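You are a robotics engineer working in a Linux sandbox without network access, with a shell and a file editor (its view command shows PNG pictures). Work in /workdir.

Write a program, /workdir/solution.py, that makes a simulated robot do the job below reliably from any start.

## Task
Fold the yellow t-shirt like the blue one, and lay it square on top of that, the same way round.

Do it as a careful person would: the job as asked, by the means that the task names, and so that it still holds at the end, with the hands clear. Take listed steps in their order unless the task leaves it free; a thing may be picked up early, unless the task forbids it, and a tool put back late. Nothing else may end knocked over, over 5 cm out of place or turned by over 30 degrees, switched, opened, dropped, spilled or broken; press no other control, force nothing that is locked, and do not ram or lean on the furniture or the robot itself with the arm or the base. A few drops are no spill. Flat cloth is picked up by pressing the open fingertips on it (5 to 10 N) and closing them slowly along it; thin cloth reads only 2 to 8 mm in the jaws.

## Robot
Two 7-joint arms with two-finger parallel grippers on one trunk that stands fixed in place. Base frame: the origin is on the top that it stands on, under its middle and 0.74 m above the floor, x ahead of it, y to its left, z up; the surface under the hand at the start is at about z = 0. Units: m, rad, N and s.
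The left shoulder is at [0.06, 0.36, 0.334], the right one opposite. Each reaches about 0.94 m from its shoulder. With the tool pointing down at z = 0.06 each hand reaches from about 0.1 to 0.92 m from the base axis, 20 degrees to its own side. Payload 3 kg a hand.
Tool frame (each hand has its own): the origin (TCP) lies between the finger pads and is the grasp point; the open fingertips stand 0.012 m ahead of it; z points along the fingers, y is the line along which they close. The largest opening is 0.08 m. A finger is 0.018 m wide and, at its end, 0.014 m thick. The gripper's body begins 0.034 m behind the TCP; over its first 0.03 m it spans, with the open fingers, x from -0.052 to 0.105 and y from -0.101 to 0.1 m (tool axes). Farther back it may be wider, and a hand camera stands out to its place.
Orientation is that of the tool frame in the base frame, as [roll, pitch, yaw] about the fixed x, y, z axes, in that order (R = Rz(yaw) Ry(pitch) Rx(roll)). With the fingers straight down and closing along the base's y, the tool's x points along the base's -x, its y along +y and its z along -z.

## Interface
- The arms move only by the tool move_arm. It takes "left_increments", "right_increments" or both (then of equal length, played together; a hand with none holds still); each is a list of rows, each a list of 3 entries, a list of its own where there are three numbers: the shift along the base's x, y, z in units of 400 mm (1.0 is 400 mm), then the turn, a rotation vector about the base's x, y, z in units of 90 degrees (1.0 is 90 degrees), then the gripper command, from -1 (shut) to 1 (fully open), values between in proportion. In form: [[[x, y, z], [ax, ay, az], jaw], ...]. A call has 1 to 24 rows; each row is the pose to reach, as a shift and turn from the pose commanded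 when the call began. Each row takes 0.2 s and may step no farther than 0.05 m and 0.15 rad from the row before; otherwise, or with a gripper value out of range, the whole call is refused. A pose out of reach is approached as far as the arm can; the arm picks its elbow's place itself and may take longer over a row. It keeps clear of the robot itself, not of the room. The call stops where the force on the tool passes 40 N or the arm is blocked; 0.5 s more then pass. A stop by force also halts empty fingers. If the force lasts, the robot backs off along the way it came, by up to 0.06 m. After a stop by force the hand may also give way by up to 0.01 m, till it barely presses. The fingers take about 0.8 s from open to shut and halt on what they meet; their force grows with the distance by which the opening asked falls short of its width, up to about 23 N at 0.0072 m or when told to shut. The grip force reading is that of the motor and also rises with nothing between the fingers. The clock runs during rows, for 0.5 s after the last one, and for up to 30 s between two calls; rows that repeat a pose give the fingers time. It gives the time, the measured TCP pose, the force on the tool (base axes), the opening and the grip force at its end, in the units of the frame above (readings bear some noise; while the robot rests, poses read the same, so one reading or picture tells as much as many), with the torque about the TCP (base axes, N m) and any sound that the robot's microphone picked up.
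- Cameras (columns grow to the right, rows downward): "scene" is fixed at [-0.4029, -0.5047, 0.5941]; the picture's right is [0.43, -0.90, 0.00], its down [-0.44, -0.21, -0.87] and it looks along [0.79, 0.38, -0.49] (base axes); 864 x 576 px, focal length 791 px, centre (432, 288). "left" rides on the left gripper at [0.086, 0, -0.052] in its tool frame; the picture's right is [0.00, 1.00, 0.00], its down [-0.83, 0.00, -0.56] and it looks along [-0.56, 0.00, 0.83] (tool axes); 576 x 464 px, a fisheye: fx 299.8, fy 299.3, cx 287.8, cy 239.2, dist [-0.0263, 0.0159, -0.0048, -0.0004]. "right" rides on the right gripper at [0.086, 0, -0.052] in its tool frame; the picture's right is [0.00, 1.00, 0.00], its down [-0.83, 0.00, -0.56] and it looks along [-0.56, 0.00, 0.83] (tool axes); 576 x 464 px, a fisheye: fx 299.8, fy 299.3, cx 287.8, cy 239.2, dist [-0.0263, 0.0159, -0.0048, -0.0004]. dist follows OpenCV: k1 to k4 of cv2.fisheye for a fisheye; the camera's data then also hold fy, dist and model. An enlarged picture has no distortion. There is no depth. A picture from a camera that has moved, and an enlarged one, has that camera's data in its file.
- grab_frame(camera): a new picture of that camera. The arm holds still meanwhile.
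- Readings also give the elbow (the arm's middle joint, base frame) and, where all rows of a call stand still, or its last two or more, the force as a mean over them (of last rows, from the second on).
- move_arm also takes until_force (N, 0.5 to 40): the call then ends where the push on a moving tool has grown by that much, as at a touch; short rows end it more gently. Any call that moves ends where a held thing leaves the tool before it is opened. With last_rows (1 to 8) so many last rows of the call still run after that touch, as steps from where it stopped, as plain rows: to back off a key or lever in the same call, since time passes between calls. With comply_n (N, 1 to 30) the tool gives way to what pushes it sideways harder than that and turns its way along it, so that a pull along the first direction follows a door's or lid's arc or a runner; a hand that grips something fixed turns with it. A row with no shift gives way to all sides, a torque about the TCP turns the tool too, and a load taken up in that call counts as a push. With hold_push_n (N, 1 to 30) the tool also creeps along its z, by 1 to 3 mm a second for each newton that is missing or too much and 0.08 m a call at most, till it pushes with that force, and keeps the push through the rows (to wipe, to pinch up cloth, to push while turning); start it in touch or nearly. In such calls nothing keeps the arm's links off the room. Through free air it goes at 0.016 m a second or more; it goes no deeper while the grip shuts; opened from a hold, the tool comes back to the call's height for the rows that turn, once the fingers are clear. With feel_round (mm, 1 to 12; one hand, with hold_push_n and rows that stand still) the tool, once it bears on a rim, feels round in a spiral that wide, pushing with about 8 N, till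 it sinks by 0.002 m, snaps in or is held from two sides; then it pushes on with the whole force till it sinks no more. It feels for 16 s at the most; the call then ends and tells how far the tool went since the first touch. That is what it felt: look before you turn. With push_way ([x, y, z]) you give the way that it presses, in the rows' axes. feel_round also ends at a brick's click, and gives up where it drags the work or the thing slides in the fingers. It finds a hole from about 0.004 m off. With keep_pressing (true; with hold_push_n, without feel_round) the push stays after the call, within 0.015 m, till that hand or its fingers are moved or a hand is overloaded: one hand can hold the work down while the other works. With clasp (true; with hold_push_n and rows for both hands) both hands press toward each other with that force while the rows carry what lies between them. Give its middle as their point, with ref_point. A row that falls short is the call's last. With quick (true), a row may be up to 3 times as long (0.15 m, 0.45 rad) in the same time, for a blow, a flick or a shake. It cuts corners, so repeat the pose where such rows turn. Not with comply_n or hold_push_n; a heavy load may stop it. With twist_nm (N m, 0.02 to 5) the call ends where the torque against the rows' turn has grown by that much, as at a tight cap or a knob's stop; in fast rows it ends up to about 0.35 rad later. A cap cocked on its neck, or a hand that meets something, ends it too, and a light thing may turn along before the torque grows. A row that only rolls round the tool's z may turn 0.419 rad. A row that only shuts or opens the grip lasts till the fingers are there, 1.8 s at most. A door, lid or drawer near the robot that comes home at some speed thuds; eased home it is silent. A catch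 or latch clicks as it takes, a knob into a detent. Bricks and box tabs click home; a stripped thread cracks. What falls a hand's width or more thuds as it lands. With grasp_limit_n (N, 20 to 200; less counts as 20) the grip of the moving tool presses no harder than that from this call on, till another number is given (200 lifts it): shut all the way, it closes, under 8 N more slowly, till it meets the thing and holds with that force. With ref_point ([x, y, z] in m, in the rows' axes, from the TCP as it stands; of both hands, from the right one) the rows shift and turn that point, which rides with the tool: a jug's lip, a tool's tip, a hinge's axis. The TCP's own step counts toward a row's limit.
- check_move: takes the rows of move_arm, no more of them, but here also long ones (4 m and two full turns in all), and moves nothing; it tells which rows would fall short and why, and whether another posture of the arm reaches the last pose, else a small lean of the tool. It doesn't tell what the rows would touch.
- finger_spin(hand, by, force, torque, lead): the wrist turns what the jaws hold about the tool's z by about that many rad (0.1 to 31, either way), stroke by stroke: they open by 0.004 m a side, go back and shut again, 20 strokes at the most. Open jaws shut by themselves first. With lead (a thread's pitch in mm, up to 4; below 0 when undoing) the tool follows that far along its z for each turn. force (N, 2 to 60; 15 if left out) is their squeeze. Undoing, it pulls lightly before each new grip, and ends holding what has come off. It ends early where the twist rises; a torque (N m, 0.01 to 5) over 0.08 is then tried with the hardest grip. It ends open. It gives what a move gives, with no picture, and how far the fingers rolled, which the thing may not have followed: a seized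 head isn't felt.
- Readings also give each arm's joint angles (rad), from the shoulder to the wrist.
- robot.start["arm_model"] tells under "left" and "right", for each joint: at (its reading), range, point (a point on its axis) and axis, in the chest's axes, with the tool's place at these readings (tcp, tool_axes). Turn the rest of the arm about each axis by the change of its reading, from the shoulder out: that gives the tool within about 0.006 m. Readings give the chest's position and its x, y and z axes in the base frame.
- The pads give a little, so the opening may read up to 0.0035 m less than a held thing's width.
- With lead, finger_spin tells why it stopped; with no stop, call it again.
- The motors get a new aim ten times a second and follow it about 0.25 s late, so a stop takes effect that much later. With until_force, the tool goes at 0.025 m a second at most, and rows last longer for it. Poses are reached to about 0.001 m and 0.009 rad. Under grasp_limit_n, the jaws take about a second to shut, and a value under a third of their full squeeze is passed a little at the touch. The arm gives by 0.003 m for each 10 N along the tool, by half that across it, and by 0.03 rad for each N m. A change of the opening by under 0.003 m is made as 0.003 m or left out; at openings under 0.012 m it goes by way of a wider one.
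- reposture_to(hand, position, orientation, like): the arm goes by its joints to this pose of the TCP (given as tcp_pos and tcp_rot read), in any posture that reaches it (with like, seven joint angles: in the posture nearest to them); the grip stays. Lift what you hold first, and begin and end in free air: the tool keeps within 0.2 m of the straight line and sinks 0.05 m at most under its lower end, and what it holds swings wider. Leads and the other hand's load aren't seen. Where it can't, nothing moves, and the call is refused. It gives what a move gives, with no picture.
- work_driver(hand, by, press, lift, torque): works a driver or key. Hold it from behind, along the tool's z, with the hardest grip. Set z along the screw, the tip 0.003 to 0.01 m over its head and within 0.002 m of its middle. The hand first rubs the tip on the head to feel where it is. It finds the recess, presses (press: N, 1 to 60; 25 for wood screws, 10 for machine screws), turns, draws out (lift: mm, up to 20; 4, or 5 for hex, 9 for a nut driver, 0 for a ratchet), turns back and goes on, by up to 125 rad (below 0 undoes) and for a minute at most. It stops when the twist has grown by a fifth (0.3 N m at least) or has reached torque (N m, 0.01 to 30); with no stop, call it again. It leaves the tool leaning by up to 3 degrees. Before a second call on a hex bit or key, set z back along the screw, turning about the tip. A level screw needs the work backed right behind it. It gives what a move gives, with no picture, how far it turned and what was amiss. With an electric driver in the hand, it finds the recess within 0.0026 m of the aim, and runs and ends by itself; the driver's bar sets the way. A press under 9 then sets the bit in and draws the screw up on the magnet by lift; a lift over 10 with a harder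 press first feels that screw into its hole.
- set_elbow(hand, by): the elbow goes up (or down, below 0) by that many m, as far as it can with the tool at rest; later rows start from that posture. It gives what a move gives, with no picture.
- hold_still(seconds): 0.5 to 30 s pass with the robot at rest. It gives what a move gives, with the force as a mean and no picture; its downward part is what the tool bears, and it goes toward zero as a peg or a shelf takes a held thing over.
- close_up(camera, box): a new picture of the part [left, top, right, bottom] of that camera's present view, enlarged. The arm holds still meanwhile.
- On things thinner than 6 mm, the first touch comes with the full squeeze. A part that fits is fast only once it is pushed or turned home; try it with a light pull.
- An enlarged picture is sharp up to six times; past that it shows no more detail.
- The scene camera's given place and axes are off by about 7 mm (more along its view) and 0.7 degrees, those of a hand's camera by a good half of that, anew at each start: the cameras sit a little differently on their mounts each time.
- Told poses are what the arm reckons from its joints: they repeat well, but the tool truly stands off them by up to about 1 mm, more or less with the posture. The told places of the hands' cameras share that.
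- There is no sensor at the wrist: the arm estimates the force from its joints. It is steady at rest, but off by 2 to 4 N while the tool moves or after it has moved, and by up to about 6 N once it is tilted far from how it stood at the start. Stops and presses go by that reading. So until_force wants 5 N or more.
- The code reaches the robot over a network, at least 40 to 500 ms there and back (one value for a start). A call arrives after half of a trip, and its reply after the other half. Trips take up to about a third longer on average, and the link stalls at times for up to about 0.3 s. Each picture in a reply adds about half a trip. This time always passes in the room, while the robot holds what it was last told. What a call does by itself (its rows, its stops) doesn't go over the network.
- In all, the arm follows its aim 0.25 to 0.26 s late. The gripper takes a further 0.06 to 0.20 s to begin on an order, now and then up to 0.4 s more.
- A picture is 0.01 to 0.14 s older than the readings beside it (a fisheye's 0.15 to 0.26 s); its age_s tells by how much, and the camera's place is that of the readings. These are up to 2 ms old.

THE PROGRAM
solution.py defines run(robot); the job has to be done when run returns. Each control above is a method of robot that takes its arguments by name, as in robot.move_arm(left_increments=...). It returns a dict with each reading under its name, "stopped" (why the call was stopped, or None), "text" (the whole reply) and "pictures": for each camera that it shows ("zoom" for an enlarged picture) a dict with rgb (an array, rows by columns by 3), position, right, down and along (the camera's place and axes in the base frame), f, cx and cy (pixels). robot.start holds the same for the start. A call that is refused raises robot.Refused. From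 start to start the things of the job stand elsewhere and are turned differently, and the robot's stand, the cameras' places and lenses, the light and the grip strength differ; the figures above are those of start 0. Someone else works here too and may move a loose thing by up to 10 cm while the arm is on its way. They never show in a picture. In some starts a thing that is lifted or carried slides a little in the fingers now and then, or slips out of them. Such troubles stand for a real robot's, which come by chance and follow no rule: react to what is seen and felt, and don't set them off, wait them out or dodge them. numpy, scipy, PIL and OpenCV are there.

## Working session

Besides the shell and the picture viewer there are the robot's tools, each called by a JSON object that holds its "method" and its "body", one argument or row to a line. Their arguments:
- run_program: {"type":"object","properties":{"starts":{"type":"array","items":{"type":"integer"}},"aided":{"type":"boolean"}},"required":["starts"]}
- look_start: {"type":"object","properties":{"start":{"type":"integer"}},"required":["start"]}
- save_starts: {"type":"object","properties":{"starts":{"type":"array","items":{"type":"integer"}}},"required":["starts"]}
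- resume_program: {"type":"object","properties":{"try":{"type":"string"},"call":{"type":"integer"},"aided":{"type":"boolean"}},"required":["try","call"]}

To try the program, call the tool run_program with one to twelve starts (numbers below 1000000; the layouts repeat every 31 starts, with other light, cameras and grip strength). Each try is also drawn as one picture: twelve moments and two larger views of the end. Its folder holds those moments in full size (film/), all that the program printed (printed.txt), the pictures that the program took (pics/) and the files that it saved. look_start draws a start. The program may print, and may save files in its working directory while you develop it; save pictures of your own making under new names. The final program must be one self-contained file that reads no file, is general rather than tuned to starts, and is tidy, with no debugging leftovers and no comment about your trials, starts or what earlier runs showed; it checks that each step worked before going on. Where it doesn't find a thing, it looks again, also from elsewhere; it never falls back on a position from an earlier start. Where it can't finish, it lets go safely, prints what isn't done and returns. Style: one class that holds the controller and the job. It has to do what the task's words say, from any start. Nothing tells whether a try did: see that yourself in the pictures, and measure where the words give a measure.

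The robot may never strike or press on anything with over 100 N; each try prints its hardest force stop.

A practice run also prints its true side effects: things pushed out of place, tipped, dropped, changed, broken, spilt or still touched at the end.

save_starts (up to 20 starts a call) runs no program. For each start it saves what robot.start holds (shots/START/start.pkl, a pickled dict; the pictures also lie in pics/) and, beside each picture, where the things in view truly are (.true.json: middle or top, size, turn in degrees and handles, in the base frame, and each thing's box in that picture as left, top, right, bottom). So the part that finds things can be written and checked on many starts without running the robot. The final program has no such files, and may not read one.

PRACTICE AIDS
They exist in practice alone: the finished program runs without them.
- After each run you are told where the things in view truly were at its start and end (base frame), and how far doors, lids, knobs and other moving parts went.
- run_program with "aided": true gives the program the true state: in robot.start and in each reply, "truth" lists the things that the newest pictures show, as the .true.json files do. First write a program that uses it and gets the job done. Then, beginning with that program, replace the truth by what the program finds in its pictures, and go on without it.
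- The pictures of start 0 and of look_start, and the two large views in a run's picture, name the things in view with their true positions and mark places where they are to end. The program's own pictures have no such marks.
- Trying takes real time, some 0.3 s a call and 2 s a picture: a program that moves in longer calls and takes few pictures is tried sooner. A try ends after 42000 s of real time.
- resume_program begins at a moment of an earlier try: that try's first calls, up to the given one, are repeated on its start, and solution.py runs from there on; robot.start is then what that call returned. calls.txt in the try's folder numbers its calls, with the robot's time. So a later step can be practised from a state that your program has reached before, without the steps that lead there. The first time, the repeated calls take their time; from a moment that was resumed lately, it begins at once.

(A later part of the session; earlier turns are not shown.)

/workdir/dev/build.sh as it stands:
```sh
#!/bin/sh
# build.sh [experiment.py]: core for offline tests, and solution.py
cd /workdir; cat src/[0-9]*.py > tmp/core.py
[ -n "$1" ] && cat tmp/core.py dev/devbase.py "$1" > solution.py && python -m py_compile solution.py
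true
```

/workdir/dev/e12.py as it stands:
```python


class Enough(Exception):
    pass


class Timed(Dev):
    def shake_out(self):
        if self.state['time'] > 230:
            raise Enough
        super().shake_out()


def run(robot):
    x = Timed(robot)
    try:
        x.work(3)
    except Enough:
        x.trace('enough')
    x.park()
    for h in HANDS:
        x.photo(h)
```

```bash
cd /workdir; cat src/30_cloth.py
```

```text
    # ------------------------------------------------------------ hands at work

    def at(self, hand, place, height, yaw=None, tilt=0.0, opening=None):
        """A pose for a hand; yaw and opening stay as they are unless given."""
        now = self.pose[hand]
        return np.array([*place[:2], height, now[3] if yaw is None else yaw, tilt, 0.0,
                         now[6] if opening is None else opening])

    def go(self, route, stiffness, step=0.045):
        """Plan and follow a route whose poses have the same stiffness for both hands."""
        self.follow(self.clear([(route, stiffness)]), step)

    def clear(self, options, detour=False, easy=1.2, patience=1):
        """The planned form of the first easy one of some routes, or else of the easiest."""
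        least, best = np.inf, None
        for route, stiffness in options:
            cost, eased = self.plan(route, {h: stiffness for h in route}, detour, patience)
            if cost < least:
                least, best = cost, eased
            if least < easy * len(route) ** 2:
                break
        if best is None:
            raise NoWay("no clear way for the arms")
        return best

    def reach(self, hand, place, least=0.33):
        """How awkward a place on the table is for a hand: 0 where it is neither too near nor too far."""
        radius = np.linalg.norm(np.asarray(place) - self.shoulder(hand), axis=-1)
        crowding = 0.24 - np.linalg.norm(np.asarray(place) - self.shoulder(OTHER[hand]), axis=-1)
        return np.maximum(0, np.maximum.reduce([least - radius, radius - 0.77, crowding]))

    def between(self, hand, first, last):
        """A pose halfway between two, turned much like the lower one, that keeps away from the hand's shoulder."""
        pose = (first + last) / 2
        pose[3] += 0.35 * (last[3] - first[3]) * np.sign(first[2] - last[2])
        arm = pose[:2] - self.shoulder(hand)
        pose[:2] += unit(arm) * max(0, 0.4 - np.linalg.norm(arm))
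        return pose

    def park(self, over=None, height=0.52):
        """Raise both hands to look down, each at its half of the table or one of them at a place; gives that hand."""
        low, high = self.walls[2:] + [0.16, -0.16]
        places, near = {h: (0.38, 0.34 * SIDE[h]) for h in HANDS}, None
        if over is not None:
            near = HANDS[int(over[1] < np.clip(0, low + 0.42, high - 0.42))]
            places[near] = (np.clip(over[0] + 0.03, 0.36, 0.42), np.clip(over[1], low, high))
            places[OTHER[near]] = (0.38, -SIDE[near] * max(0.34, 0.42 - SIDE[near] * over[1]))
        route = {}
        for h, pose in self.pose.items():
            risen = np.r_[pose[:2], max(pose[2], min(pose[2] + 0.05, 0.14)), pose[3:]]
            level = height if h == near else 0.52
            end = self.at(h, places[h], level, yaw=0.0, tilt=0.87 - level, opening=0.08)
            if np.abs(end - pose).max() > 0.025:
                route[h] = [risen, self.between(h, risen, end), end]
        stiffness = [HOLDING, LOOSE, AIMING]
        options = [(route, stiffness)]
        if len(route) == 2:
            options += [({h: poses[:1] * 2 + poses[1:] if h == late else poses + poses[-1:] for h, poses in route.items()},
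                         [HOLDING, LOOSE, LOOSE, AIMING]) for late in HANDS]
        if route:
            self.follow(self.clear(options))
        for h in HANDS:
            if abs(self.state[h + "_joint angles"][2]) > 0.5:
                self.straighten(h, self.pose[h])
        return near

    def straighten(self, hand, pose):
        """Go to a pose by the joints, with the elbow upright."""
        turn = heading(pose[:2] - self.shoulder(hand)) * -SIDE[hand]
        orientation = Rotation.from_matrix(tool_axes(pose[3:6])).as_euler("xyz")
        try:
            self.read(self.robot.reposture_to(hand=hand, position=pose[:3].tolist(), orientation=orientation.tolist(),
                                              like=[turn, -0.4, 0, 2.0, 0, 2.0, turn]))
        except self.robot.Refused:
            pass

    def approach(self, options, **effort):
        """The route for the best of some options, each the hands' grips and ways onward (x, y, z, turn, roll)."""
        routes = []
        for grips, ways in options:
            route = {}
            for h, grip in grips.items():
                yaw = heading(grip.out) + np.pi / 2
                route[h] = [np.array([*grip.place, height, yaw, 0.0, grip.roll, grip.gap])
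                            for height in (max(grip.level, PILE_TOP) + 0.05, grip.level + TIP + 0.004)]
                route[h] += [np.array([*row[:3], yaw + row[3], 0.0, sum(row[4:]), 0.0]) for row in ways.get(h, ())]
            routes.append((route, [LOOSE, HOLDING, PINCHING] + [HOLDING] * (len(route[h]) - 2)))
        try:
            return self.clear(routes, True, **effort)
        except NoWay:
            if any(self.holds(h) for h in HANDS):
                raise
            self.park()
            return self.clear(routes, True, **effort)

    def press(self, route, push=7.0):
        """Go down an approach, and lower the open fingertips till they bear on the cloth or skim the bare table."""
        self.follow({h: poses[:2] for h, poses in route.items()})
        idle = {h: self.state[h + "_ft_force"][2] for h in route}
        shares = np.linspace(0, 1, 7)[1:, None]
        goals = {h: poses[2] + [0, 0, 0.002, 0, 0, 0, 0] for h, poses in route.items()}
        lowest = {h: 0.0015 + np.abs(tool_axes(goal[3:6])[2]) @ [0.009, goal[6] / 2 + 0.01, TIP] for h, goal in goals.items()}
        touched = self.send({h: self.pose[h] + shares * (goals[h] - self.pose[h]) for h in route}, until_force=8)["stopped"]
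        if max(self.pose[h][2] - goals[h][2] for h in route) > 0.016:
            raise Trouble("something stands under a hand")
        drops = {h: 0.001 if touched else 0.0048 for h in route}
        for _ in range(7):
            rows = {h: self.pose[h] - np.outer([0.6, 1.0], min(drop, self.pose[h][2] - lowest[h]) * np.eye(7)[2])
                    for h, drop in drops.items()}
            stopped = self.send(rows)["stopped"]
            pushes = {h: self.state[h + "_ft_force"][2] - idle[h] for h in route}
            self.trace("press", z=np.array([self.pose[h][2] for h in route]) * 1000, push=np.array(list(pushes.values())))
            drops = {h: np.clip((push - now) * 0.0004, -0.003, 0.003) for h, now in pushes.items()
                     if now > 1.7 * push or now < 0.6 * push and self.pose[h][2] > lowest[h] + 0.0002}
            if stopped or not drops:
                return

    def either_hand(self, grip, way):
        """The options for one hand's work, the hand that reaches better first."""
        places = np.vstack([grip.place, way[:, :2]])
        hands = sorted(HANDS, key=lambda h: self.reach(h, places).max() + self.reach(h, grip.place, 0.42) - 0.02 * SIDE[h] * places[:, 1].mean())
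        return [({h: grip}, {h: way}) for h in hands]

    def take(self, *options, **effort):
        """Pinch the cloth as in the best of the options; gives the poses of the ways onward."""
        route = self.approach(options, **effort)
        grips = next(grips for grips, _ in options if grips.keys() == route.keys()
                     and all(np.allclose(grips[h].place, route[h][1, :2]) for h in grips))
        self.press(route)
        rows, steps = {}, int(max(grip.gap for grip in grips.values()) / 0.009)
        for h, grip in grips.items():
            rows[h] = np.tile(self.pose[h], (steps + 2, 1))
            rows[h][:, 6] = np.r_[np.linspace(grip.gap, 0.0125, steps + 1)[1:], 0, 0]
            shares = np.minimum(1 - rows[h][:, 6] / grip.gap, 0.85)
            rows[h][:, :2] -= np.outer(shares * (grip.gap / 2 if grip.anchored else 0.003), grip.out)
        if self.send(rows)["stopped"]:
            self.release(grips, 0.0)
        self.trace("pinched")
        if not all(self.holds(h, grip.least) for h, grip in grips.items()):
            self.put({h: self.pose[h] + np.outer([0, 1], [*(0.03 * grip.out), 0.03, 0, 0, 0, 0]) for h, grip in grips.items()})
            raise Trouble("a pinch caught too little")
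        return {h: poses[3:] for h, poses in route.items()}

    def holds(self, hand, least=0.0008):
        return self.opening[hand] == 0 and least < self.state[hand + "_width"] < 0.025

    def release(self, hands, opening=0.04):
        self.send({h: np.r_[self.pose[h][:6], opening][None] for h in hands})

    @staticmethod
    def and_off(way, sweep=0.04):
        """A way with one more row, that far on and 3 cm up, for the hand to leave by."""
        way = np.vstack([way, way[-1]])
        way[-1, :3] += [*(sweep * unit(way[-2, :2] - way[-4, :2])), 0.03]
        return way

    def put(self, route, step=0.025):
        """Follow a route, and open the jaws on its last leg, so that the pinched edge falls forward."""
        self.follow({h: poses[:-1] for h, poses in route.items()}, step)
        shares = np.tile([0, 0, 0.1, 0.45, 0.8, 1.0], (7, 1)).T
        shares[:, 2] **= 3
        rows = {h: self.pose[h] + shares * np.clip(poses[-1] - poses[-2], -0.15, 0.15) for h, poses in route.items()}
        self.send({h: np.column_stack([poses[:, :6], np.full(len(poses), 0.025)]) for h, poses in rows.items()})

    def let_go(self):
        """Bring whatever hangs from the hands down to the table, and open them."""
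        high = sorted((h for h in HANDS if self.holds(h) and self.pose[h][2] > 0.1), key=lambda h: abs(self.pose[h][1]))
        for h in HANDS:
            if self.opening[h] < 0.02 and h not in high[:1]:
                self.release([h])
        for h in high[:1]:
            spot = self.free_spot()
            try:
                self.go({h: [self.at(h, spot, max(self.pose[h][2], 0.3)), self.at(h, spot - [0.04, 0], 0.08)]}, [LOOSE] * 2)
            except Trouble:
                pass
            self.shirt_at = self.pose[h][:2]
            self.release([h])

    def free_spot(self):
        """A free place on the table that both hands reach well."""
        spots = np.column_stack([np.full(41, 0.38), np.linspace(-0.2, 0.2, 41)])
        return spots[np.argmax(np.minimum(self.room_at(spots), 0.15) - 0.2 * np.abs(spots[:, 1]))]

    def stretch(self, limit):
        """Draw the hands apart, to a limit or till the cloth is taut; gives their distance without the stretch."""
        hand = min(HANDS, key=lambda h: abs(self.pose[h][1]))
        apart = self.pose[hand][:3] - self.pose[OTHER[hand]][:3]
        way = np.r_[limit * unit(apart) - apart, 0, 0, 0, 0]
        self.send({hand: self.pose[hand] + np.outer(np.linspace(0, 1, 7)[1:], way)}, until_force=5)
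        self.trace("state", span=np.linalg.norm(self.pose["left"][:3] - self.pose["right"][:3]))
        if not all(self.holds(h) for h in HANDS):
            raise Mess("the shirt slipped from the fingers")
        return 0.93 * np.linalg.norm(self.pose["left"][:3] - self.pose["right"][:3])

    @staticmethod
    def placed(middles, angles, point):
        """A point, given as ahead and to the left, of each of many things that lie at those places and headings."""
        ahead = along(angles).T
        return middles + point[0] * ahead + point[1] * left_of(ahead)

    def find_spot(self, span, trail, cloth, wanted):
        """Where to lay cloth held by two hands: their middle and the heading in which it trails away from them.

        cloth lists its points as distance outward and to the left, and how far each may lie past the table's edge;
        both hands should reach the point wanted."""
        x, y, angle = (g.ravel() for g in np.meshgrid(np.arange(0.15, 0.4, 0.01), np.arange(-0.6, 0.6, 0.01),
                                                      np.arange(-0.3, 0.31, 0.05)))
        middles = np.column_stack([x, y])
        cost = 0.04 * angle ** 2 + 0.01 * np.abs(y) - 0.1 * np.minimum(x, 0.3)
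        cost += 0.4 * sum(self.reach(h, self.placed(middles, angle, wanted)) for h in HANDS)
        far, right, left = self.table
        for *point, overhang in cloth:
            points = self.placed(middles, angle, point)
            cost += np.maximum(0, 0.035 - self.room_at(points))
            cost += np.maximum(0, points[:, 0] - min(far + overhang, self.walls[1] - 0.05))
        for h in HANDS:
            end, start = (self.placed(middles, angle, (outward, SIDE[h] * span / 2)) for outward in (0.02, trail))
            near, wide = (np.linalg.norm(points - self.shoulder(h), axis=1) for points in (end, start))
            cost += 0.3 * self.reach(h, end) + np.maximum(0, 0.25 - near) + 0.5 * np.maximum(0, wide - 0.74)
            cost += np.maximum(0, start[:, 0] - self.walls[1] + 0.06)
            cost += 2 * np.maximum(0, np.maximum(end[:, 1] - left, right - end[:, 1]) + 0.09)
        best = np.argmin(cost)
        self.trace("spot", x=x[best], y=y[best], angle=angle[best], cost=cost[best])
        return Spot(middles[best], angle[best], cost[best])

    def laying(self, spot, span, depth, turn):
        """The hands' way, as rows of x, y, z, turn, that hangs cloth free and trails it onto the table at a spot."""
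        way = {}
        for h in HANDS:
            end = spot.middle + axes_of(spot.heading) @ [0, SIDE[h] * span / 2]
            first = min(depth + 0.04, (self.walls[1] - 0.06 - end[0]) / np.cos(spot.heading))
            stations = [(first - 0.02, depth + 0.07), (first, depth + 0.015), (0.85 * first, 0.8 * depth), (0.05, 0.04),
                        (0.02, 0.022)]
            way[h] = [(*(end + outward * along(spot.heading)), height, turn) for outward, height in stations]
        return way

    def lay(self, spot, span, depth):
        """Lay down what the two hands hold, and let go."""
        turn = wrap(spot.heading + np.pi / 2 - heading(self.pose["left"][:2] - self.pose["right"][:2]))
        way = self.laying(spot, span, depth, turn)
        route = {h: [self.at(h, row, row[2], self.pose[h][3] + row[3]) for row in way[h]] for h in HANDS}
        route = self.clear([(route, [stiffness] * 5) for stiffness in (HOLDING, LOOSE)])
        self.follow({h: poses[:1] for h, poses in route.items()}, 0.04)
        self.trace("hanging")
        self.follow({h: poses[1:] for h, poses in route.items()}, 0.03)
        self.release(route)
```

```bash
cd /workdir; sed -n 1,240p src/40_job.py
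```

```text
    # ---------------------------------------------------------------- looking

    def survey(self):
        """Find the pile and the shirt, from other places too if need be, and map the table."""
        for over in (None, (0.4, 0.1), (0.3, 0.55), (0.3, -0.55)):
            self.park(over)
            pictures = {h: self.photo(h) for h in HANDS}
            shirt = self.yellow(np.where(MAP[..., 1:] > 0, *(self.top_view(pictures[h], 0.01) for h in HANDS)))
            piles = [(abs(pile.middle[1] - self.pose[h][1]), pile) for h in HANDS if (pile := self.find_pile(pictures[h]))]
            if piles:
                self.pile = min(piles, key=lambda found: found[0])[1]
            if shirt.any() and (piles or self.pile and self.beyond(self.pile, MAP[shirt]).min() < 0):
                self.shirt_at = MAP[shirt].mean(0)
                self.map_table(pictures)
                self.trace("survey", table=self.table, walls=self.walls, pile=np.hstack(self.pile), shirt=self.shirt_at)
                return
        raise Trouble("the yellow shirt or the blue one is not to be seen")

    def close_look(self, place):
        """A sharp picture from above a place."""
        hand = self.park(place)
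        self.trace("look", hand=hand)
        return self.robot.close_up(camera=hand, box=[108, 20, 468, 380])["pictures"]["zoom"]

    def look(self, height=0.004):
        """A sharp picture of the shirt, and its patch on the map."""
        for _ in range(3):
            picture, expected = self.close_look(self.shirt_at), self.shirt_at
            view = self.top_view(picture, height)
            mask = self.yellow(view)
            self.trace("view", view=view)
            if not mask.any():
                self.survey()
                continue
            self.shirt_at = MAP[mask].mean(0)
            if np.linalg.norm(self.shirt_at - expected) < 0.1:
                return picture, mask
        raise Trouble("the shirt is not to be seen whole")

    def within(self, mask, point, inset):
        """The point of a patch nearest to one given that lies inset from its rim and clear of the table's edge."""
        points = MAP[(ndimage.distance_transform_edt(mask) * CELL >= inset) & (MAP[..., 0] < self.table[0] - 0.025)]
        if not len(points):
            raise Trouble("no part of the shirt lies where it can be pinched")
        return points[np.argmin(np.linalg.norm(points - point, axis=1))]

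    def corner_near(self, mask, point, way):
        """The shirt's corner that points that way near a point."""
        near = mask & (np.linalg.norm(MAP - point, axis=2) < 0.045) & (MAP[..., 0] < self.table[0])
        return self.tip_of(near, way)[0] if near.any() else point

    # ------------------------------------------------------------ spreading out

    def hang_length(self, hand):
        """How far the shirt hangs below a hand, as the other hand's camera sees it."""
        picture, top = self.photo(OTHER[hand]), self.pose[hand][:3]
        across = np.r_[left_of(unit(top[:2] - picture["position"][:2])), 0]
        drop, aside = np.meshgrid(np.arange(0, top[2] + 0.03, CELL), np.arange(-0.2, 0.2, CELL), indexing="ij")
        mask = self.yellow(self.sample(picture, top + aside[..., None] * across - drop[..., None] * [0, 0, 1]))
        if not mask.any():
            raise Trouble("the shirt does not hang from the hand")
        return min(drop[mask].max(), 0.5)

    def take_lowest(self, hand):
        """Let the shirt hang from a hand, trail its lowest end onto the table and pinch that with the other hand."""
        other, side, spot = OTHER[hand], SIDE[hand], self.free_spot()
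        held, idle = self.pose[hand], self.pose[other]
        watch = self.at(other, spot + [0.02, -side * 0.3], 0.34, side * np.pi / 2, tilt=-0.3, opening=0.08)
        aside = self.at(other, (max(idle[0], 0.36), -side * max(-side * idle[1], -side * watch[1])), max(idle[2], 0.32))
        yaw = np.clip(held[3] * -side, 0.0, 2.0) * -side
        self.go({hand: [self.at(hand, 0.7 * held[:2] + 0.3 * spot, max(0.3, held[2])), self.at(hand, spot, 0.55, yaw)],
                 other: [aside, watch]}, [LOOSE, HOLDING])
        length = self.hang_length(hand)
        self.trace("state", length=length)
        self.go({hand: [self.at(hand, spot, min(length + 0.02, 0.54)),
                        self.at(hand, spot + [0.03, side * 0.25], max(length - 0.21, 0.1))],
                 other: [self.at(other, spot + [0.02, -side * 0.26], 0.32, tilt=0.0),
                         self.at(other, spot + [0.02, -side * 0.07], 0.24, tilt=0.25)]}, [LOOSE, HOLDING], 0.035)
        view = self.top_view(self.photo(other), 0.004)
        mask = self.yellow(view) & (np.linalg.norm(MAP - spot, axis=2) < 0.2)
        if not mask.any():
            raise Trouble("the shirt's end did not reach the table")
        tip, out = self.tip_of(mask, [0, -side])
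        self.trace("tip", view=view, points=[tip])
        self.take(({other: Grip(tip - 0.018 * out, left_of(out), 0.04, anchored=False)}, {}))
        return length

    def hand_over_hand(self, hand, from_corner):
        """Work on to a cuff and the opposite hem corner, and lay the shirt down from those."""
        for turn in range(6):
            if self.take_lowest(hand) > 0.42 and (turn or from_corner):
                middle = 1.5 * self.free_spot()[1]
                self.go({h: [self.at(h, self.pose[h], 0.15 + self.pose[h][2] / 2),
                             self.at(h, (0.42, middle + SIDE[h] * 0.2), 0.37)] for h in HANDS}, [LOOSE, HOLDING])
                span = self.stretch(0.53)
                if span > 0.435:
                    cloth = [(0, left, 0) for left in np.linspace(-span, span, 5) / 2]
                    cloth += [(outward, side * left, -0.03) for outward, left in ((0.23, 0.1), (0.17, 0.18)) for side in (1, -1)]
                    spot = self.find_spot(span, 0.29, cloth, (0.26, 0))
                    self.lay(spot, span - 0.01, 0.26)
                    self.shirt_at = spot.middle + 0.1 * along(spot.heading)
                    return
            self.release([hand], 0.07)
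            hand = OTHER[hand]
        raise Trouble("the shirt does not come to hang by its corners")

    def pick_up(self, mask, choices):
        """Pinch an end of the shirt by the handiest of some choices of hand and the end's heading; gives the hand."""
        free = mask & (self.beyond(self.pile, MAP) > 0.04)

        def grip_at(angle):
            if free.sum() < 400:
                return Grip(self.within(mask, self.pile.middle, 0.02), along(angle), 0.05, PILE_TOP + 0.01, False)
            tip, out = self.tip_of(free, along(angle))
            return Grip(self.within(mask, tip - 0.018 * out, 0.005), left_of(out), 0.05, 0.002, False)

        def cost(option):
            hand, grip = option
            return (self.reach(hand, grip.place, 0.42) + max(0, 0.06 - self.room_at(grip.place)[0])
                    + max(0, grip.place[0] - self.table[0] + 0.04) + 0.01 * self.chance.random())

        options = sorted(((hand, grip_at(angle)) for hand, angle in choices), key=cost)
        hand, = self.take(*(({hand: grip}, {}) for hand, grip in options[:6]))
        return hand

    def shake_out(self):
        """Pick the shirt up by any end and get it by two opposite corners."""
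        self.survey()
        _, mask = self.look(0.012)
        self.hand_over_hand(self.pick_up(mask, product(HANDS, np.arange(0, 6.2, 0.5))), from_corner=False)

    def side_spot(self, neck):
        """The spot for the shirt laid down from one side, with its neck to the left (1) or right (-1)."""
        cloth = [(outward, neck * left, -0.03) for outward in (0, 0.235) for left in (-0.197, -0.09, 0.02, 0.12, 0.22)]
        return self.find_spot(0.37, 0.33, cloth + [(0.325, neck * 0.118, 0.025)], (0.06, -neck * 0.19))

    def turn_over(self, shoulder, hem):
        """Lift the shirt by a shoulder and the hem on that side, and trail it down with that side nearest."""
        neck = np.sign(shoulder.place[1] - hem.place[1])
        grips = dict(zip(HANDS, (shoulder, hem)[::int(neck)]))
        spot = self.side_spot(neck)
        apart = grips["left"].place - grips["right"].place
        turn = wrap(spot.heading + np.pi / 2 - heading(apart))
        way = self.laying(spot, min(np.linalg.norm(apart), 0.34), 0.34, turn)
        for h in HANDS:
            way[h].insert(0, (*(0.6 * grips[h].place + 0.4 * np.array(way[h][0][:2])), 0.2, 0.4 * turn))
        self.follow({h: poses[:2] for h, poses in self.take((grips, way)).items()})
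        self.lay(spot, self.stretch(0.395), 0.34)
        self.shirt_at = spot.middle + 0.13 * along(spot.heading)

    def seam_grip(self, lie, mask, point):
        """A pinch along the shirt's top edge, at a depth and side."""
        return Grip(self.within(mask, lie.collar + point @ lie.frame, 0.012), lie.frame[1], 0.04, anchored=False)

    def open_out(self):
        """From the slanting lie, lift the far shoulder and its hem corner; from any other, try a corner not yet held.

        A shirt whose hem would end out of one hand's reach is taken by its far sleeve, which changes its ends."""
        for _ in range(6):
            self.survey()
            _, mask = self.look()
            lie = self.fit_slanting(mask)
            neck = -int(np.sign(lie.frame[0, 1]))
            wanted = neck if self.side_spot(neck).cost < self.side_spot(-neck).cost + 0.02 else -neck
            neck_hand, hem_hand = HANDS[::wanted]
            self.trace("slanting", shape=lie.shape, error=lie.error, neck=neck, wanted=wanted, lines=[lie.corners])
            if lie.error > 0.01:
                self.hand_over_hand(self.pick_up(mask, [(hem_hand, -wanted * angle) for angle in (0.4, 0.7)]), lie.error < 0.018)
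            elif neck != wanted:
                self.take(({neck_hand: self.seam_grip(lie, mask, SLEEVE_GRIP)}, {}))
                self.hand_over_hand(neck_hand, True)
            else:
                tip, out = self.tip_of(mask, unit(lie.corners[0] - lie.corners[-1]))
                self.turn_over(self.seam_grip(lie, mask, SHOULDER_GRIP), Grip(tip - 0.018 * out, left_of(out), 0.045, anchored=False))
                return
        raise Mess("the shirt does not lie spread between its corners")

    def lay_flat(self):
        """Turn the shirt over till it lies flat on its face with the near side folded in; gives how it lies."""
        for _ in range(6):
            picture, mask = self.look()
            lie = self.fit_flat(mask)
            front = self.neckline(picture, lie.collar, lie.frame, 0.004, (0.3, 1.45))[0]
            near_top, near_hem, far_pit, far_hem, near_length, far_length, _, _ = lie.shape
            self.trace("lie", shape=lie.shape, error=lie.error, front=front, lines=[lie.corners])
            if lie.error > 0.016 or near_top + far_pit < 0.17:
                break
            clean = lie.error < 0.006 and min(near_length, far_length) > 0.385
            if clean and front < 0.5 and 0.072 < near_top < 0.102 and 0.212 < near_hem + far_hem < 0.26:
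                return lie, mask
            shoulder, out = self.seam_grip(lie, mask, SHOULDER_GRIP), unit(lie.corners[1] - lie.corners[0])
            corner = self.corner_near(mask, lie.corners[1], out + lie.frame[0])
            hem = self.within(mask, corner - 0.061 * out - 0.014 * lie.frame[0], 0.011)
            self.trace("grips", points=[shoulder.place, hem])
            self.turn_over(shoulder, Grip(hem, out, 0.04, anchored=False))
        raise Mess("the shirt does not come to lie flat")

    # ------------------------------------------------------------------ folding

    def fold_side(self):
        """With the shirt flat on its face, fold the far hem corner and sleeve in to the blue shirt's width."""
        lie, mask = self.lay_flat()
        down = unit(lie.corners[0] - lie.corners[-1])
        out = left_of(down) * np.sign(lie.frame[1] @ left_of(down))
        top = lie.collar + [0.03, np.clip(WIDTHS[0] - lie.shape[0], 0.086, 0.1)] @ lie.frame
        crease = unit(lie.corners[0] + WIDTHS[1] * out - top)
        out = unit(out - (out @ crease) * crease)
        corner = self.corner_near(mask, lie.corners[1], out + down)
        pair = [Grip(self.within(mask, lie.corners[4], 0.016), out, 0.032),
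                Grip(self.within(mask, corner - 0.009 * out - 0.012 * down, 0.006), out, 0.032)]
        grips, way = dict(zip(HANDS, sorted(pair, key=lambda grip: -grip.place[1]))), {}
        for h, grip in grips.items():
            held = grip.place - grip.gap / 2 * out
            radius = (held - top) @ out
            height, tug = (0.028, 0.008 * out - 0.004 * down) if grip is pair[0] else (0.022, 0.006 * out)
            way[h] = self.and_off([(*(held - radius * (1 - c) * out - tug * (c < 0)), height + s * max(radius, 0.02), 0)
                                   for c, s in ((0.55, 0.55), (0.0, 0.9), (-0.65, 0.55), (-1.0, 0.0))])
        self.trace("fold", points=[g.place for g in pair], lines=[[top, top + 0.4 * crease]])
        self.put(self.take((grips, way)))
        self.collar = heading(-down)

    def tuck_in(self):
        """Fold in what still sticks out at the strip's sides; gives the strip and its patch."""
        for _ in range(4):
            _, mask = self.look(0.006)
            strip = self.fit_box(mask, self.collar)
            rim, across = self.outline(mask), along(strip.heading + np.pi / 2)
            aside = (rim - strip.middle) @ across
            tip, over = rim[np.argmax(np.abs(aside))], np.abs(aside).max() - strip.width / 2
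            self.trace("strip", box=np.hstack(strip), over=over, lines=[self.rim_of(strip)])
            past = np.max((strip.middle - rim) @ along(strip.heading)) - strip.length / 2
            self.trace("past", past=past)
            if not (0.402 < strip.length < 0.45 and 0.155 < strip.width < 0.192 and past < 0.018):
                break
            if over < 0.015:
                return strip, mask
            out = across * np.sign((tip - strip.middle) @ across)
            grip = Grip(self.within(mask, tip - 0.007 * out, 0.006), out, 0.026)
            held = grip.place - 0.013 * out
```

```bash
cd /workdir; sed -n 241,470p src/40_job.py; cat dev/dryall.sh dev/carry.py dev/mock.py
```

```text
            travel = (held - strip.middle) @ out - strip.width / 2 + np.clip(1.7 * over, 0.04, 0.09)
            way = self.and_off([(*(held - share * travel * out), 0.033 + rise * travel, 0)
                                for share, rise in ((0.15, 0.2), (0.45, 0.35), (0.8, 0.2), (1.0, 0.0))])
            self.put(self.take(*self.either_hand(grip, way)))
        raise Mess("the shirt's sides are not folded in neatly")

    def end_grips(self, mask, out, bite, least):
        """Two pinches, the left one first, through all layers of the end that lies along out; and how deep they reach."""
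        ends = self.end_of(MAP[mask], out)
        inner = (ends @ out).min() - bite
        gaps = np.minimum(ends @ out - inner + 0.008, 0.08)
        return [Grip(end + (inner + gap / 2 - end @ out) * out, out, gap, 0.14 * bite, True, 0.11, least)
                for end, gap in zip(ends, gaps)], inner

    def fold_in_half(self):
        """Carry the strip's hem over to its collar, having drawn it in till both hands reach that far."""
        strip, mask = self.tuck_in()
        out = -along(strip.heading)
        pair, inner = self.end_grips(mask, out, 0.025, 0.0015)
        rest = self.end_of(MAP[mask], -out)
        landing = rest.mean(0) + 0.012 * out
        radius, aside = (inner - landing @ out) / 2, (landing - (pair[0].place + pair[1].place) / 2) @ left_of(out)
        pulls = np.maximum(abs(landing[1]) - np.array([0.225, 0.25, 0.275, 0.2]), 0.0) / abs(out[1])
        crease = landing + (radius + 0.01) * out + np.outer([-0.09, 0, 0.09], left_of(out))
        options = []
        for order, pull in product((1, -1), sorted(pulls, key=lambda pull: -min(self.room_at(crease + pull * out).min(), 0.015))):
            stations = [(0.3 * pull - 0.015, 0.075, 0), (pull + min(pull, 0.028) - 0.045, 0.13, 0)]
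            stations += [(pull - (1 - c) * radius, 0.03 + s * radius, (1 - c) / 2)
                         for c, s in ((-0.1, 0.86), (-0.55, 0.58), (-0.9, 0.2), (-1.0, 0.0))]
            grips = dict(zip(HANDS[::order], pair))
            options.append((grips, {h: self.and_off([(*(grip.place + (ahead - grip.gap / 2) * out + share * aside * left_of(out)),
                                                      height, 0) for ahead, height, share in stations])
                                    for h, grip in grips.items()}))
        self.trace("half", landing=landing, radius=radius, points=[*(g.place for g in pair), *rest])
        route = self.take(*options[:5], easy=3.0)
        rest += np.mean([route[h][-2, :2] for h in HANDS], 0) - landing
        shift = np.zeros(2)
        for first in (0, 1, 1):
            for poses in route.values():
                poses[1, :2] -= (shift @ out) * out
            self.follow({h: poses[first:3] for h, poses in route.items()}, 0.03)
            if not all(self.holds(h) for h in HANDS):
                raise Mess("the shirt slipped from the fingers")
            shift = self.end_shift(rest, -out)
            if shift @ out > -0.018:
                break
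        route = {h: poses[3:] + np.outer([0.6, 1, 1, 1], np.r_[shift, np.zeros(5)]) for h, poses in route.items()}
        self.put(self.clear([(route, [HOLDING] * 4)]))
        self.shirt_at, self.collar = rest.mean(0) + shift + 0.1 * out, heading(-out)

    def end_shift(self, expected, way):
        """How far the strip's end on the table lies from where it is expected, as the hands' cameras see it."""
        shifts = []
        for h in HANDS:
            view = self.top_view(self.photo(h), 0.01)
            window = Box(expected.mean(0), heading(way), 0.26, 0.3)
            points = MAP[self.yellow(view) & (self.beyond(window, MAP) < 0)]
            if len(points) > 1500:
                ends = self.end_of(points, way)
                self.trace("hem", view=view, shift=np.mean(ends - expected, 0), spans=np.linalg.norm([ends[0] - ends[1], expected[0] - expected[1]], axis=1), points=[*expected, *ends])
                if abs(np.diff(ends - expected, axis=0)[0] @ left_of(way)) < 0.02:
                    shifts.append(np.mean(ends - expected, 0))
        if not shifts:
            return np.zeros(2)
        return np.clip(np.mean(shifts, 0), -0.06, 0.06)

    # ----------------------------------------------------------------- stacking

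    def inspect(self, level):
        """The folded shirt's picture, patch and rectangle, having seen that it is neat and of the right size."""
        picture, mask = self.look(level + 0.014)
        box = self.fit_box(mask, self.collar)
        self.collar = box.heading
        over, fill = self.beyond(box, self.outline(mask)).max(), mask.sum() * CELL ** 2 / (box.length * box.width)
        self.trace("packet", box=np.hstack(box), over=over, fill=fill, lines=[self.rim_of(box), self.rim_of(self.pile)])
        if not (0.195 < box.length < 0.245 and 0.163 < box.width < 0.205 and over < 0.017 and fill > 0.96):
            raise Mess("the shirt is not folded neatly")
        return picture, mask, box

    def staging(self, end, half, hang):
        """Spots where both hands can lay the folded shirt's fold, and the hand that then draws it home by its corner.

        The fold's middle is to come to end. A shirt drawn by a corner swings in behind it, as a trailer does."""
        length, swing, miss = (g.ravel() for g in np.meshgrid(np.arange(0, 0.41, 0.02), np.linspace(-1.2, 1.2, 25),
                                                              np.linspace(-0.4, 0.4, 9)))
        unswung = 2 * np.arctan(np.tan(swing / 2) * np.exp(-length / TRAILER)) - miss
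        angle, found = self.pile.heading + swing - unswung, []
        sides = {h: SIDE[h] * half * np.sign(np.cos(self.pile.heading)) for h in HANDS}
        for lead in HANDS:
            goal = end + axes_of(self.pile.heading) @ [0, sides[lead]]
            corners = goal + length[:, None] * along(heading(self.pile.middle - goal) - unswung).T
            middles = self.placed(corners, angle, (0, -sides[lead]))
            cost = 0.03 * (length > 0) + 0.1 * length + 0.02 * swing ** 2 + 0.4 * np.abs(miss) + self.reach(lead, goal, 0.24)
            cost += middles[:, 0] < end[0] - 0.01
            for h in HANDS:
                low, high = (self.placed(middles, angle, (ahead, sides[h])) for ahead in (0, 1.2 * hang))
                cost += self.reach(h, low, 0.3) + self.reach(h, high, 0.0)
                cost += 2 * np.maximum(0, high[:, 0] - min(self.walls[1] - 0.05, self.table[0]))
            for best in np.argsort(cost)[[0, 30]]:
                found.append((Spot(middles[best], angle[best], cost[best]), lead))
        return sorted(found, key=lambda option: option[0].cost)

    def carrying(self, grips, start, spot, lead, end, hang):
        """The hands' ways that lift the folded shirt by its fold, trail it down at a spot and draw it on to the pile.

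        The fold's middle goes from start by that spot to end, and the hands turn with it while the shirt hangs."""
        out, ahead = grips[lead].out, along(spot.heading)
        turn, rest = wrap(spot.heading - heading(out)), wrap(self.pile.heading - spot.heading)
        level = PILE_TOP * (self.beyond(self.pile, spot.middle + 0.85 * hang * ahead) < 0)
        stations = [(*(spot.middle + outward * hang * ahead), PILE_TOP + 0.034 + up * (hang + level - PILE_TOP), turn, roll)
                    for outward, up, roll in ((1.2, 1.15, 0), (1.17, 0.96, 0), (0.79, 0.82, 0), (0.38, 0.5, -0.16),
                                              (0.11, 0.14, -0.4), (0, 0, -0.4))]
        x, y, z = stations[0][:3]
        middle = np.array([(*start, 0.1, 0, 0), (*start, z, 0, 0),
                           (max(0.36, (start[0] + x) / 2), (start[1] + y) / 2, z + 0.01, 0.6 * turn, 0), *stations,
                           (*end, stations[-1][2], turn + rest, -0.4)])
        ways = {}
        for h, grip in grips.items():
            way = middle.copy()
            way[:, :2] += (grip.place - start) @ left_of(out) * along(heading(out) + np.pi / 2 + way[:, 3]).T
            laid, home = way[-2:]
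            if h == lead:
                halfway = laid + (home - laid) * [0.5, 0.5, 0, 0.7, 0]
                after = [laid, laid, halfway, home, home + [*(-0.05 * along(self.pile.heading)), 0.03, 0, 0]]
            else:
                away = laid + [0, 0.08 * SIDE[h], 0.16, 0, 0.4]
                away[:2] += unit(away[:2] - self.shoulder(h)) * max(0, 0.36 - np.linalg.norm(away[:2] - self.shoulder(h)))
                after = [laid + [*(-0.05 * ahead), 0.03, 0, 0]] + [away] * 4
            ways[h] = np.vstack([way[:-1], after])
        return ways

    def stack(self):
        """Lift the folded shirt by its fold, with both hands, and lay it on the pile with its collar up."""
        self.survey()
        self.pile = self.find_pile(self.close_look(self.pile.middle)) or self.pile
        _, mask, box = self.inspect(0.0)
        out, ahead = -along(box.heading), along(self.pile.heading)
        pair, inner = self.end_grips(mask, out, 0.028, 0.003)
        start = box.middle + (inner - box.middle @ out) * out
        hang = inner - np.percentile(MAP[mask] @ out, 0.1)
        end = self.pile.middle - (hang / 2 - 0.001) * ahead
        grips = dict(zip(HANDS, pair[::int(np.sign(ahead[0]))]))
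        options = self.staging(end, (pair[0].place - pair[1].place) @ left_of(out) / 2, hang)[:3]
        self.trace("carry", hang=hang, gaps=np.array([g.gap for g in pair]), points=[g.place for g in pair],
                   options=[(np.round(s.middle - end, 2).tolist(), round(s.heading - self.pile.heading, 2), round(s.cost, 3), h) for s, h in options])
        route = self.take(*((grips, self.carrying(grips, start, *option, end, hang)) for option in options), easy=7.0, patience=8)
        lead = min(HANDS, key=lambda h: route[h][-2, 2])
        self.trace("folding", lead=lead, drawn=route[lead][-2, :2] - route[lead][8, :2], pile=np.hstack(self.pile), end=np.array([route[h][8, 3:6] for h in HANDS]).ravel())
        self.follow({h: poses[:4] for h, poses in route.items()}, 0.028)
        self.trace("film")
        if not all(self.holds(h) for h in HANDS):
            raise Mess("the folded shirt slipped from the fingers")
        self.shirt_at, self.collar = self.pile.middle, self.pile.heading
        self.follow({h: poses[4:9] for h, poses in route.items()}, 0.02)
        self.put({OTHER[lead]: route[OTHER[lead]][8:10]})
        self.follow({h: poses[10:11] for h, poses in route.items()})
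        self.trace("film")
        self.put({h: poses[11:] for h, poses in route.items()}, 0.02)

    def square_up(self):
        """Draw the shirt by the edge that has to lead, till it lies square on the pile."""
        goal = self.pile.middle + 0.005 * along(self.pile.heading)
        for _ in range(4):
            _, mask = self.look(PILE_TOP + 0.01)
            box = self.fit_box(mask, self.collar)
            shift, turn = goal - box.middle, wrap(self.pile.heading - box.heading)
            self.trace("square", box=np.hstack(box), shift=shift @ axes_of(self.pile.heading), turn=turn, lines=[self.rim_of(box), self.rim_of(self.pile)])
            if np.abs(shift @ axes_of(self.pile.heading)).max() + 0.08 * abs(turn) < 0.016:
                return
            if np.linalg.norm(shift) > 0.1 or abs(turn) > 0.6:
                break
            out, points = unit(shift), MAP[mask]
            aside = np.clip(-turn * 0.006 / np.linalg.norm(shift), -0.06, 0.06)
            points = points[np.abs((points - box.middle) @ left_of(out) - aside) < 0.006]
            grip = Grip(points[np.argmax(points @ out)] - 0.01 * out, out, 0.036, PILE_TOP + 0.006, True, 0.11, 0.002)
            held = grip.place - 0.018 * out
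            home = goal + axes_of(turn) @ (held - box.middle) + 0.006 * out
            way = self.and_off([(*(held + share * (home - held)), PILE_TOP + 0.03, share * turn) for share in (0.1, 0.5, 1.0)])
            self.trace("pull", points=[grip.place, home])
            self.put(self.take(*self.either_hand(grip, way)), 0.015)
            self.collar = self.pile.heading
        raise Mess("the shirt does not lie square on the pile")

    def lowest_at(self, box, side):
        """How high above the table the shirt ends at its left (1) or right (-1) side, as seen from that side."""
        axes = axes_of(box.heading)
        picture = self.photo(self.park(box.middle + axes @ [0, side * 0.33], 0.3))
        ahead, height = np.meshgrid(np.arange(-0.11, 0.11, 0.001), np.arange(0.08, -0.01, -0.001))
        face = box.middle + np.dstack([ahead, np.full_like(ahead, side * box.width / 2)]) @ axes.T
        image = self.sample(picture, np.dstack([face, height]))
        self.trace("side", image=image, eye=(picture["position"][:2] - box.middle) @ axes)
        return height[self.yellow(image)].min(initial=PILE_TOP)

    def check(self):
        """See that the shirt lies neat on the blue one, with its collar showing and nothing hanging down."""
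        picture, mask, box = self.inspect(PILE_TOP)
        frame = -axes_of(box.heading).T
        tips = box.middle + np.percentile((MAP[mask] - box.middle) @ frame[0], 0.1) * frame[0]
        front, offset = self.neckline(picture, tips - 0.006 * frame[0], frame, PILE_TOP + 0.014)
        blue = ndimage.binary_opening(self.blue(self.top_view(picture, PILE_TOP)), iterations=1)
        bare = self.beyond(box, MAP[blue & (self.beyond(self.pile, MAP) < 0.05)]).max(initial=0)
        lowest = [self.lowest_at(box, side) for side in (1, -1)]
        self.trace("check", front=front, offset=offset, bare=bare, lowest=np.array(lowest))
        if front < 0.4 or abs(offset[1]) > 0.018:
            raise Mess("the collar does not show in the middle")
        if bare > 0.022 or min(lowest) < 0.015:
            raise Mess("the shirt does not lie square on the pile")

    # ------------------------------------------------------------------ the job

    def work(self, rounds=4):
        """Go through the steps; one that fails is tried again, and a shirt out of shape is begun anew."""
        steps = (self.shake_out, self.open_out, self.fold_side, self.fold_in_half, self.stack, self.square_up, self.check)
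        done = failures = 0
        while done < len(steps):
            try:
                steps[done]()
                done, failures = done + 1, 0
            except (Trouble, self.robot.Refused) as trouble:
                self.trace("state", "TROUBLE", steps[done].__name__, trouble)
                self.let_go()
                failures += 1
                if isinstance(trouble, Mess) or failures > 2:
                    rounds -= 1
                    if not rounds:
                        print(f"Not done: the yellow shirt is not folded and laid on the blue one ({trouble}).")
                        return
                    done = failures = 0
        print("Done: the yellow shirt lies folded on the blue one.")
#!/bin/sh
# dryall.sh script STARTS...
cd /workdir; export OMP_NUM_THREADS=1 OPENBLAS_NUM_THREADS=1; s=$1; shift
echo ${@:-$(seq 0 30)} | tr ' ' '\n' | xargs -P 2 -n 1 python dev/$s.py 2>&1 | sort -n | grep -v '^ \?[0-9]*$'
"""dry run of the carry alone, with details"""
import sys, os, time; sys.path[:0]=['/workdir/dev','/workdir']
import numpy as np, cv2
import solution as so; from mock import Mock
from solution import *
np.set_printoptions(precision=2,suppress=True,linewidth=220)
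def poly(c):
    m=np.zeros(MAP.shape[:2],np.uint8); cv2.fillPoly(m,[np.round(((np.array(c)-MAP[0,0])/CELL)[:,::-1]).astype(np.int32)],1); return m>0
class Stop(Exception): pass
class S(Dev):
    def shot(s,*a,**k): pass
    def look(s,height=0):
        s.park(MAP[s.mask].mean(0)); s.shirt_at=MAP[s.mask].mean(0); s.view=None; return None,s.mask
    def trace(s,*w,**k):
        if w[0]=='plan' and hasattr(s,'seen'): s.seen.append((round(float(k['cost']),1),round(float(k['worst']),3)))
        if w[0]=='carry': s.seen=[]
        if w[0]=='  faults' and os.environ.get('F') and hasattr(s,'seen'): print(w[1])
    def approach(s,*a,**k):
        s.route=super().approach(*a,**k); raise Stop
def one(n):
    x=S(Mock(n)); x.survey(); t=time.time()
    neck=int(os.environ.get('NECK',0)) or min((1,-1),key=lambda k:x.side_spot(k).cost)
    mid,ang,_=x.side_spot(neck); x.collar=ang+neck*np.pi/2
    x.shirt_at=np.array([mid[0]+0.095,neck*0.14]); x.mask=poly(x.rim_of(Box(x.shirt_at,x.collar,.215,.18)))
    try: x.stack()
    except Stop: pass
    except NoWay: print(n,neck,'NOWAY',x.seen); return
    r=x.route; dev={}
    for h,p in r.items():
        arm=p[2,3]; nominal=np.unwrap(np.arctan2(*(r['left'][2:,:2]-r['right'][2:,:2]).T[::-1])); yaw=p[2:,3]-nominal; yaw=(yaw+np.pi/2)%np.pi-np.pi/2
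        dev[h]=f"{h[0]} pick {p[2,4]:+.2f} yaw {np.abs(yaw).max():.2f} tilt {p[2:,4].min():+.2f}..{p[2:,4].max():+.2f} roll {np.abs(p[2:,5]).max():.2f}"
    print(n,neck,x.pile.middle,*dev.values(),x.seen,f'{time.time()-t:.0f}s',flush=True)
    if os.environ.get('V'):
        chains={h:np.vstack([x.pose[h],p]) for h,p in r.items()}; k=len(chains['left'])-1
        q={h:x.foresee(h,x.spread(c,np.full(k,8))[None])[0][0,7::8] for h,c in chains.items()}
        for i in range(k): print(i,*(f"{r[h][i,:6]} {q[h][i].round(1)}" for h in HANDS))
if __name__=='__main__':
    for n in map(int,sys.argv[1:]): one(n)
"""offline stand-in for the robot: kinematics only"""
import sys, pickle; sys.path.insert(0,'/workdir/dev')
import numpy as np, kin
from scipy.spatial.transform import Rotation as Rot
class Mock:
    class Refused(Exception): pass
    def __init__(s, start):
        s.n = start
        s.start = pickle.load(open(f'/workdir/shots/{start}/start.pkl','rb'))
        s.q = {h: np.array(s.start[h+'_joint angles'])[None] for h in ('left','right')}; s.t = 0; s.hist=[]
    def reply(s):
        r = dict(stopped=None, time=s.t, text='')
        for h, sd in (('left',1),('right',-1)):
            _,_,t,R = kin.fk(s.q[h], sd)
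            r[h+'_tcp_pos']=t[0].tolist(); r[h+'_tcp_rot']=Rot.from_matrix(R[0]).as_euler('xyz').tolist(); r[h+'_joint angles']=s.q[h][0].tolist()
            r[h+'_width']=0.006; r[h+'_ft_force']=[0,0,max(0,(0.018-t[0][2])*3000)]; r[h+'_grip_force']=20
        return r
    def move_arm(s, **kw):
        for h, sd in (('left',1),('right',-1)):
            rows = kw.get(h+'_increments')
            if not rows: continue
            _,_,t,R = kin.fk(s.q[h], sd); last=(np.zeros(3),Rot.identity())
            for sh, tu, j in rows:
                sh=np.array(sh)*.4; tu=Rot.from_rotvec(np.array(tu)*np.pi/2)
                assert np.linalg.norm(sh-last[0])<=(.15 if kw.get('quick') else .05) and (tu*last[1].inv()).magnitude()<=(.45 if kw.get('quick') else .15), 'step'
                last=(sh,tu)
                p=t[0]+sh
                if kw.get('until_force'): p[2]=max(p[2],0.014)
                s.q[h]=kin.ik(s.q[h],sd,p,tu.as_matrix()@R[0])
            n=len(rows)
        s.t += .2*n+.7
        return s.reply()
    def reposture_to(s, hand, position, orientation, like):
        s.q[hand]=kin.ik(np.array(like,float), 1 if hand=='left' else -1, np.array(position), Rot.from_euler('xyz',orientation).as_matrix(), it=20); s.t+=2
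        return s.reply()
    def hold_still(s, seconds): s.t+=seconds; return s.reply()
    def grab_frame(s, camera):
        import glob, vis
        p = vis.load(f'/workdir/surv/{s.n}/{camera}.png')
        return dict(pictures={camera: p}, time=s.t, truth=s.truth)
    def close_up(s, camera, box):
        r = s.grab_frame(camera); r['pictures']['zoom'] = r['pictures'][camera]; return r
    truth = [dict(name='yellow', own_corners=[[.25,-.6,0],[.48,-.55,0],[.48,-.2,0],[.1,-.3,0]], neck=[.3,-.18,0], top_z=0.01)]
```

```bash
cd /workdir; dev/build.sh dev/e12.py; (timeout 560 dev/dryall.sh carry 1 2 3 4 5 7 8 9 15 16 17 18 21 22 23 24 25 27 29 30)
```

```text
(no output)
```

```bash
cd /workdir; pkill -f dev/carry.py; export OMP_NUM_THREADS=1 OPENBLAS_NUM_THREADS=1; time timeout 200 python dev/carry.py 3
```

```text
3 -1 [0.34 0.12] l pick +0.52 yaw 0.37 tilt +0.05..+0.76 roll 0.53 r pick -0.06 yaw 0.34 tilt -0.50..+0.00 roll 0.73 [(10.8, 0.004)] 30s
real	0m30.910s
user	0m28.732s
sys	0m1.113s
```

```bash
cd /workdir; export OMP_NUM_THREADS=1 OPENBLAS_NUM_THREADS=1; nohup nice -n 19 python dev/carry.py 1 2 4 5 7 8 9 15 16 17 18 21 22 23 24 25 27 29 30 > tmp/carryA.txt 2>&1 &
echo started
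```

```text
started
```

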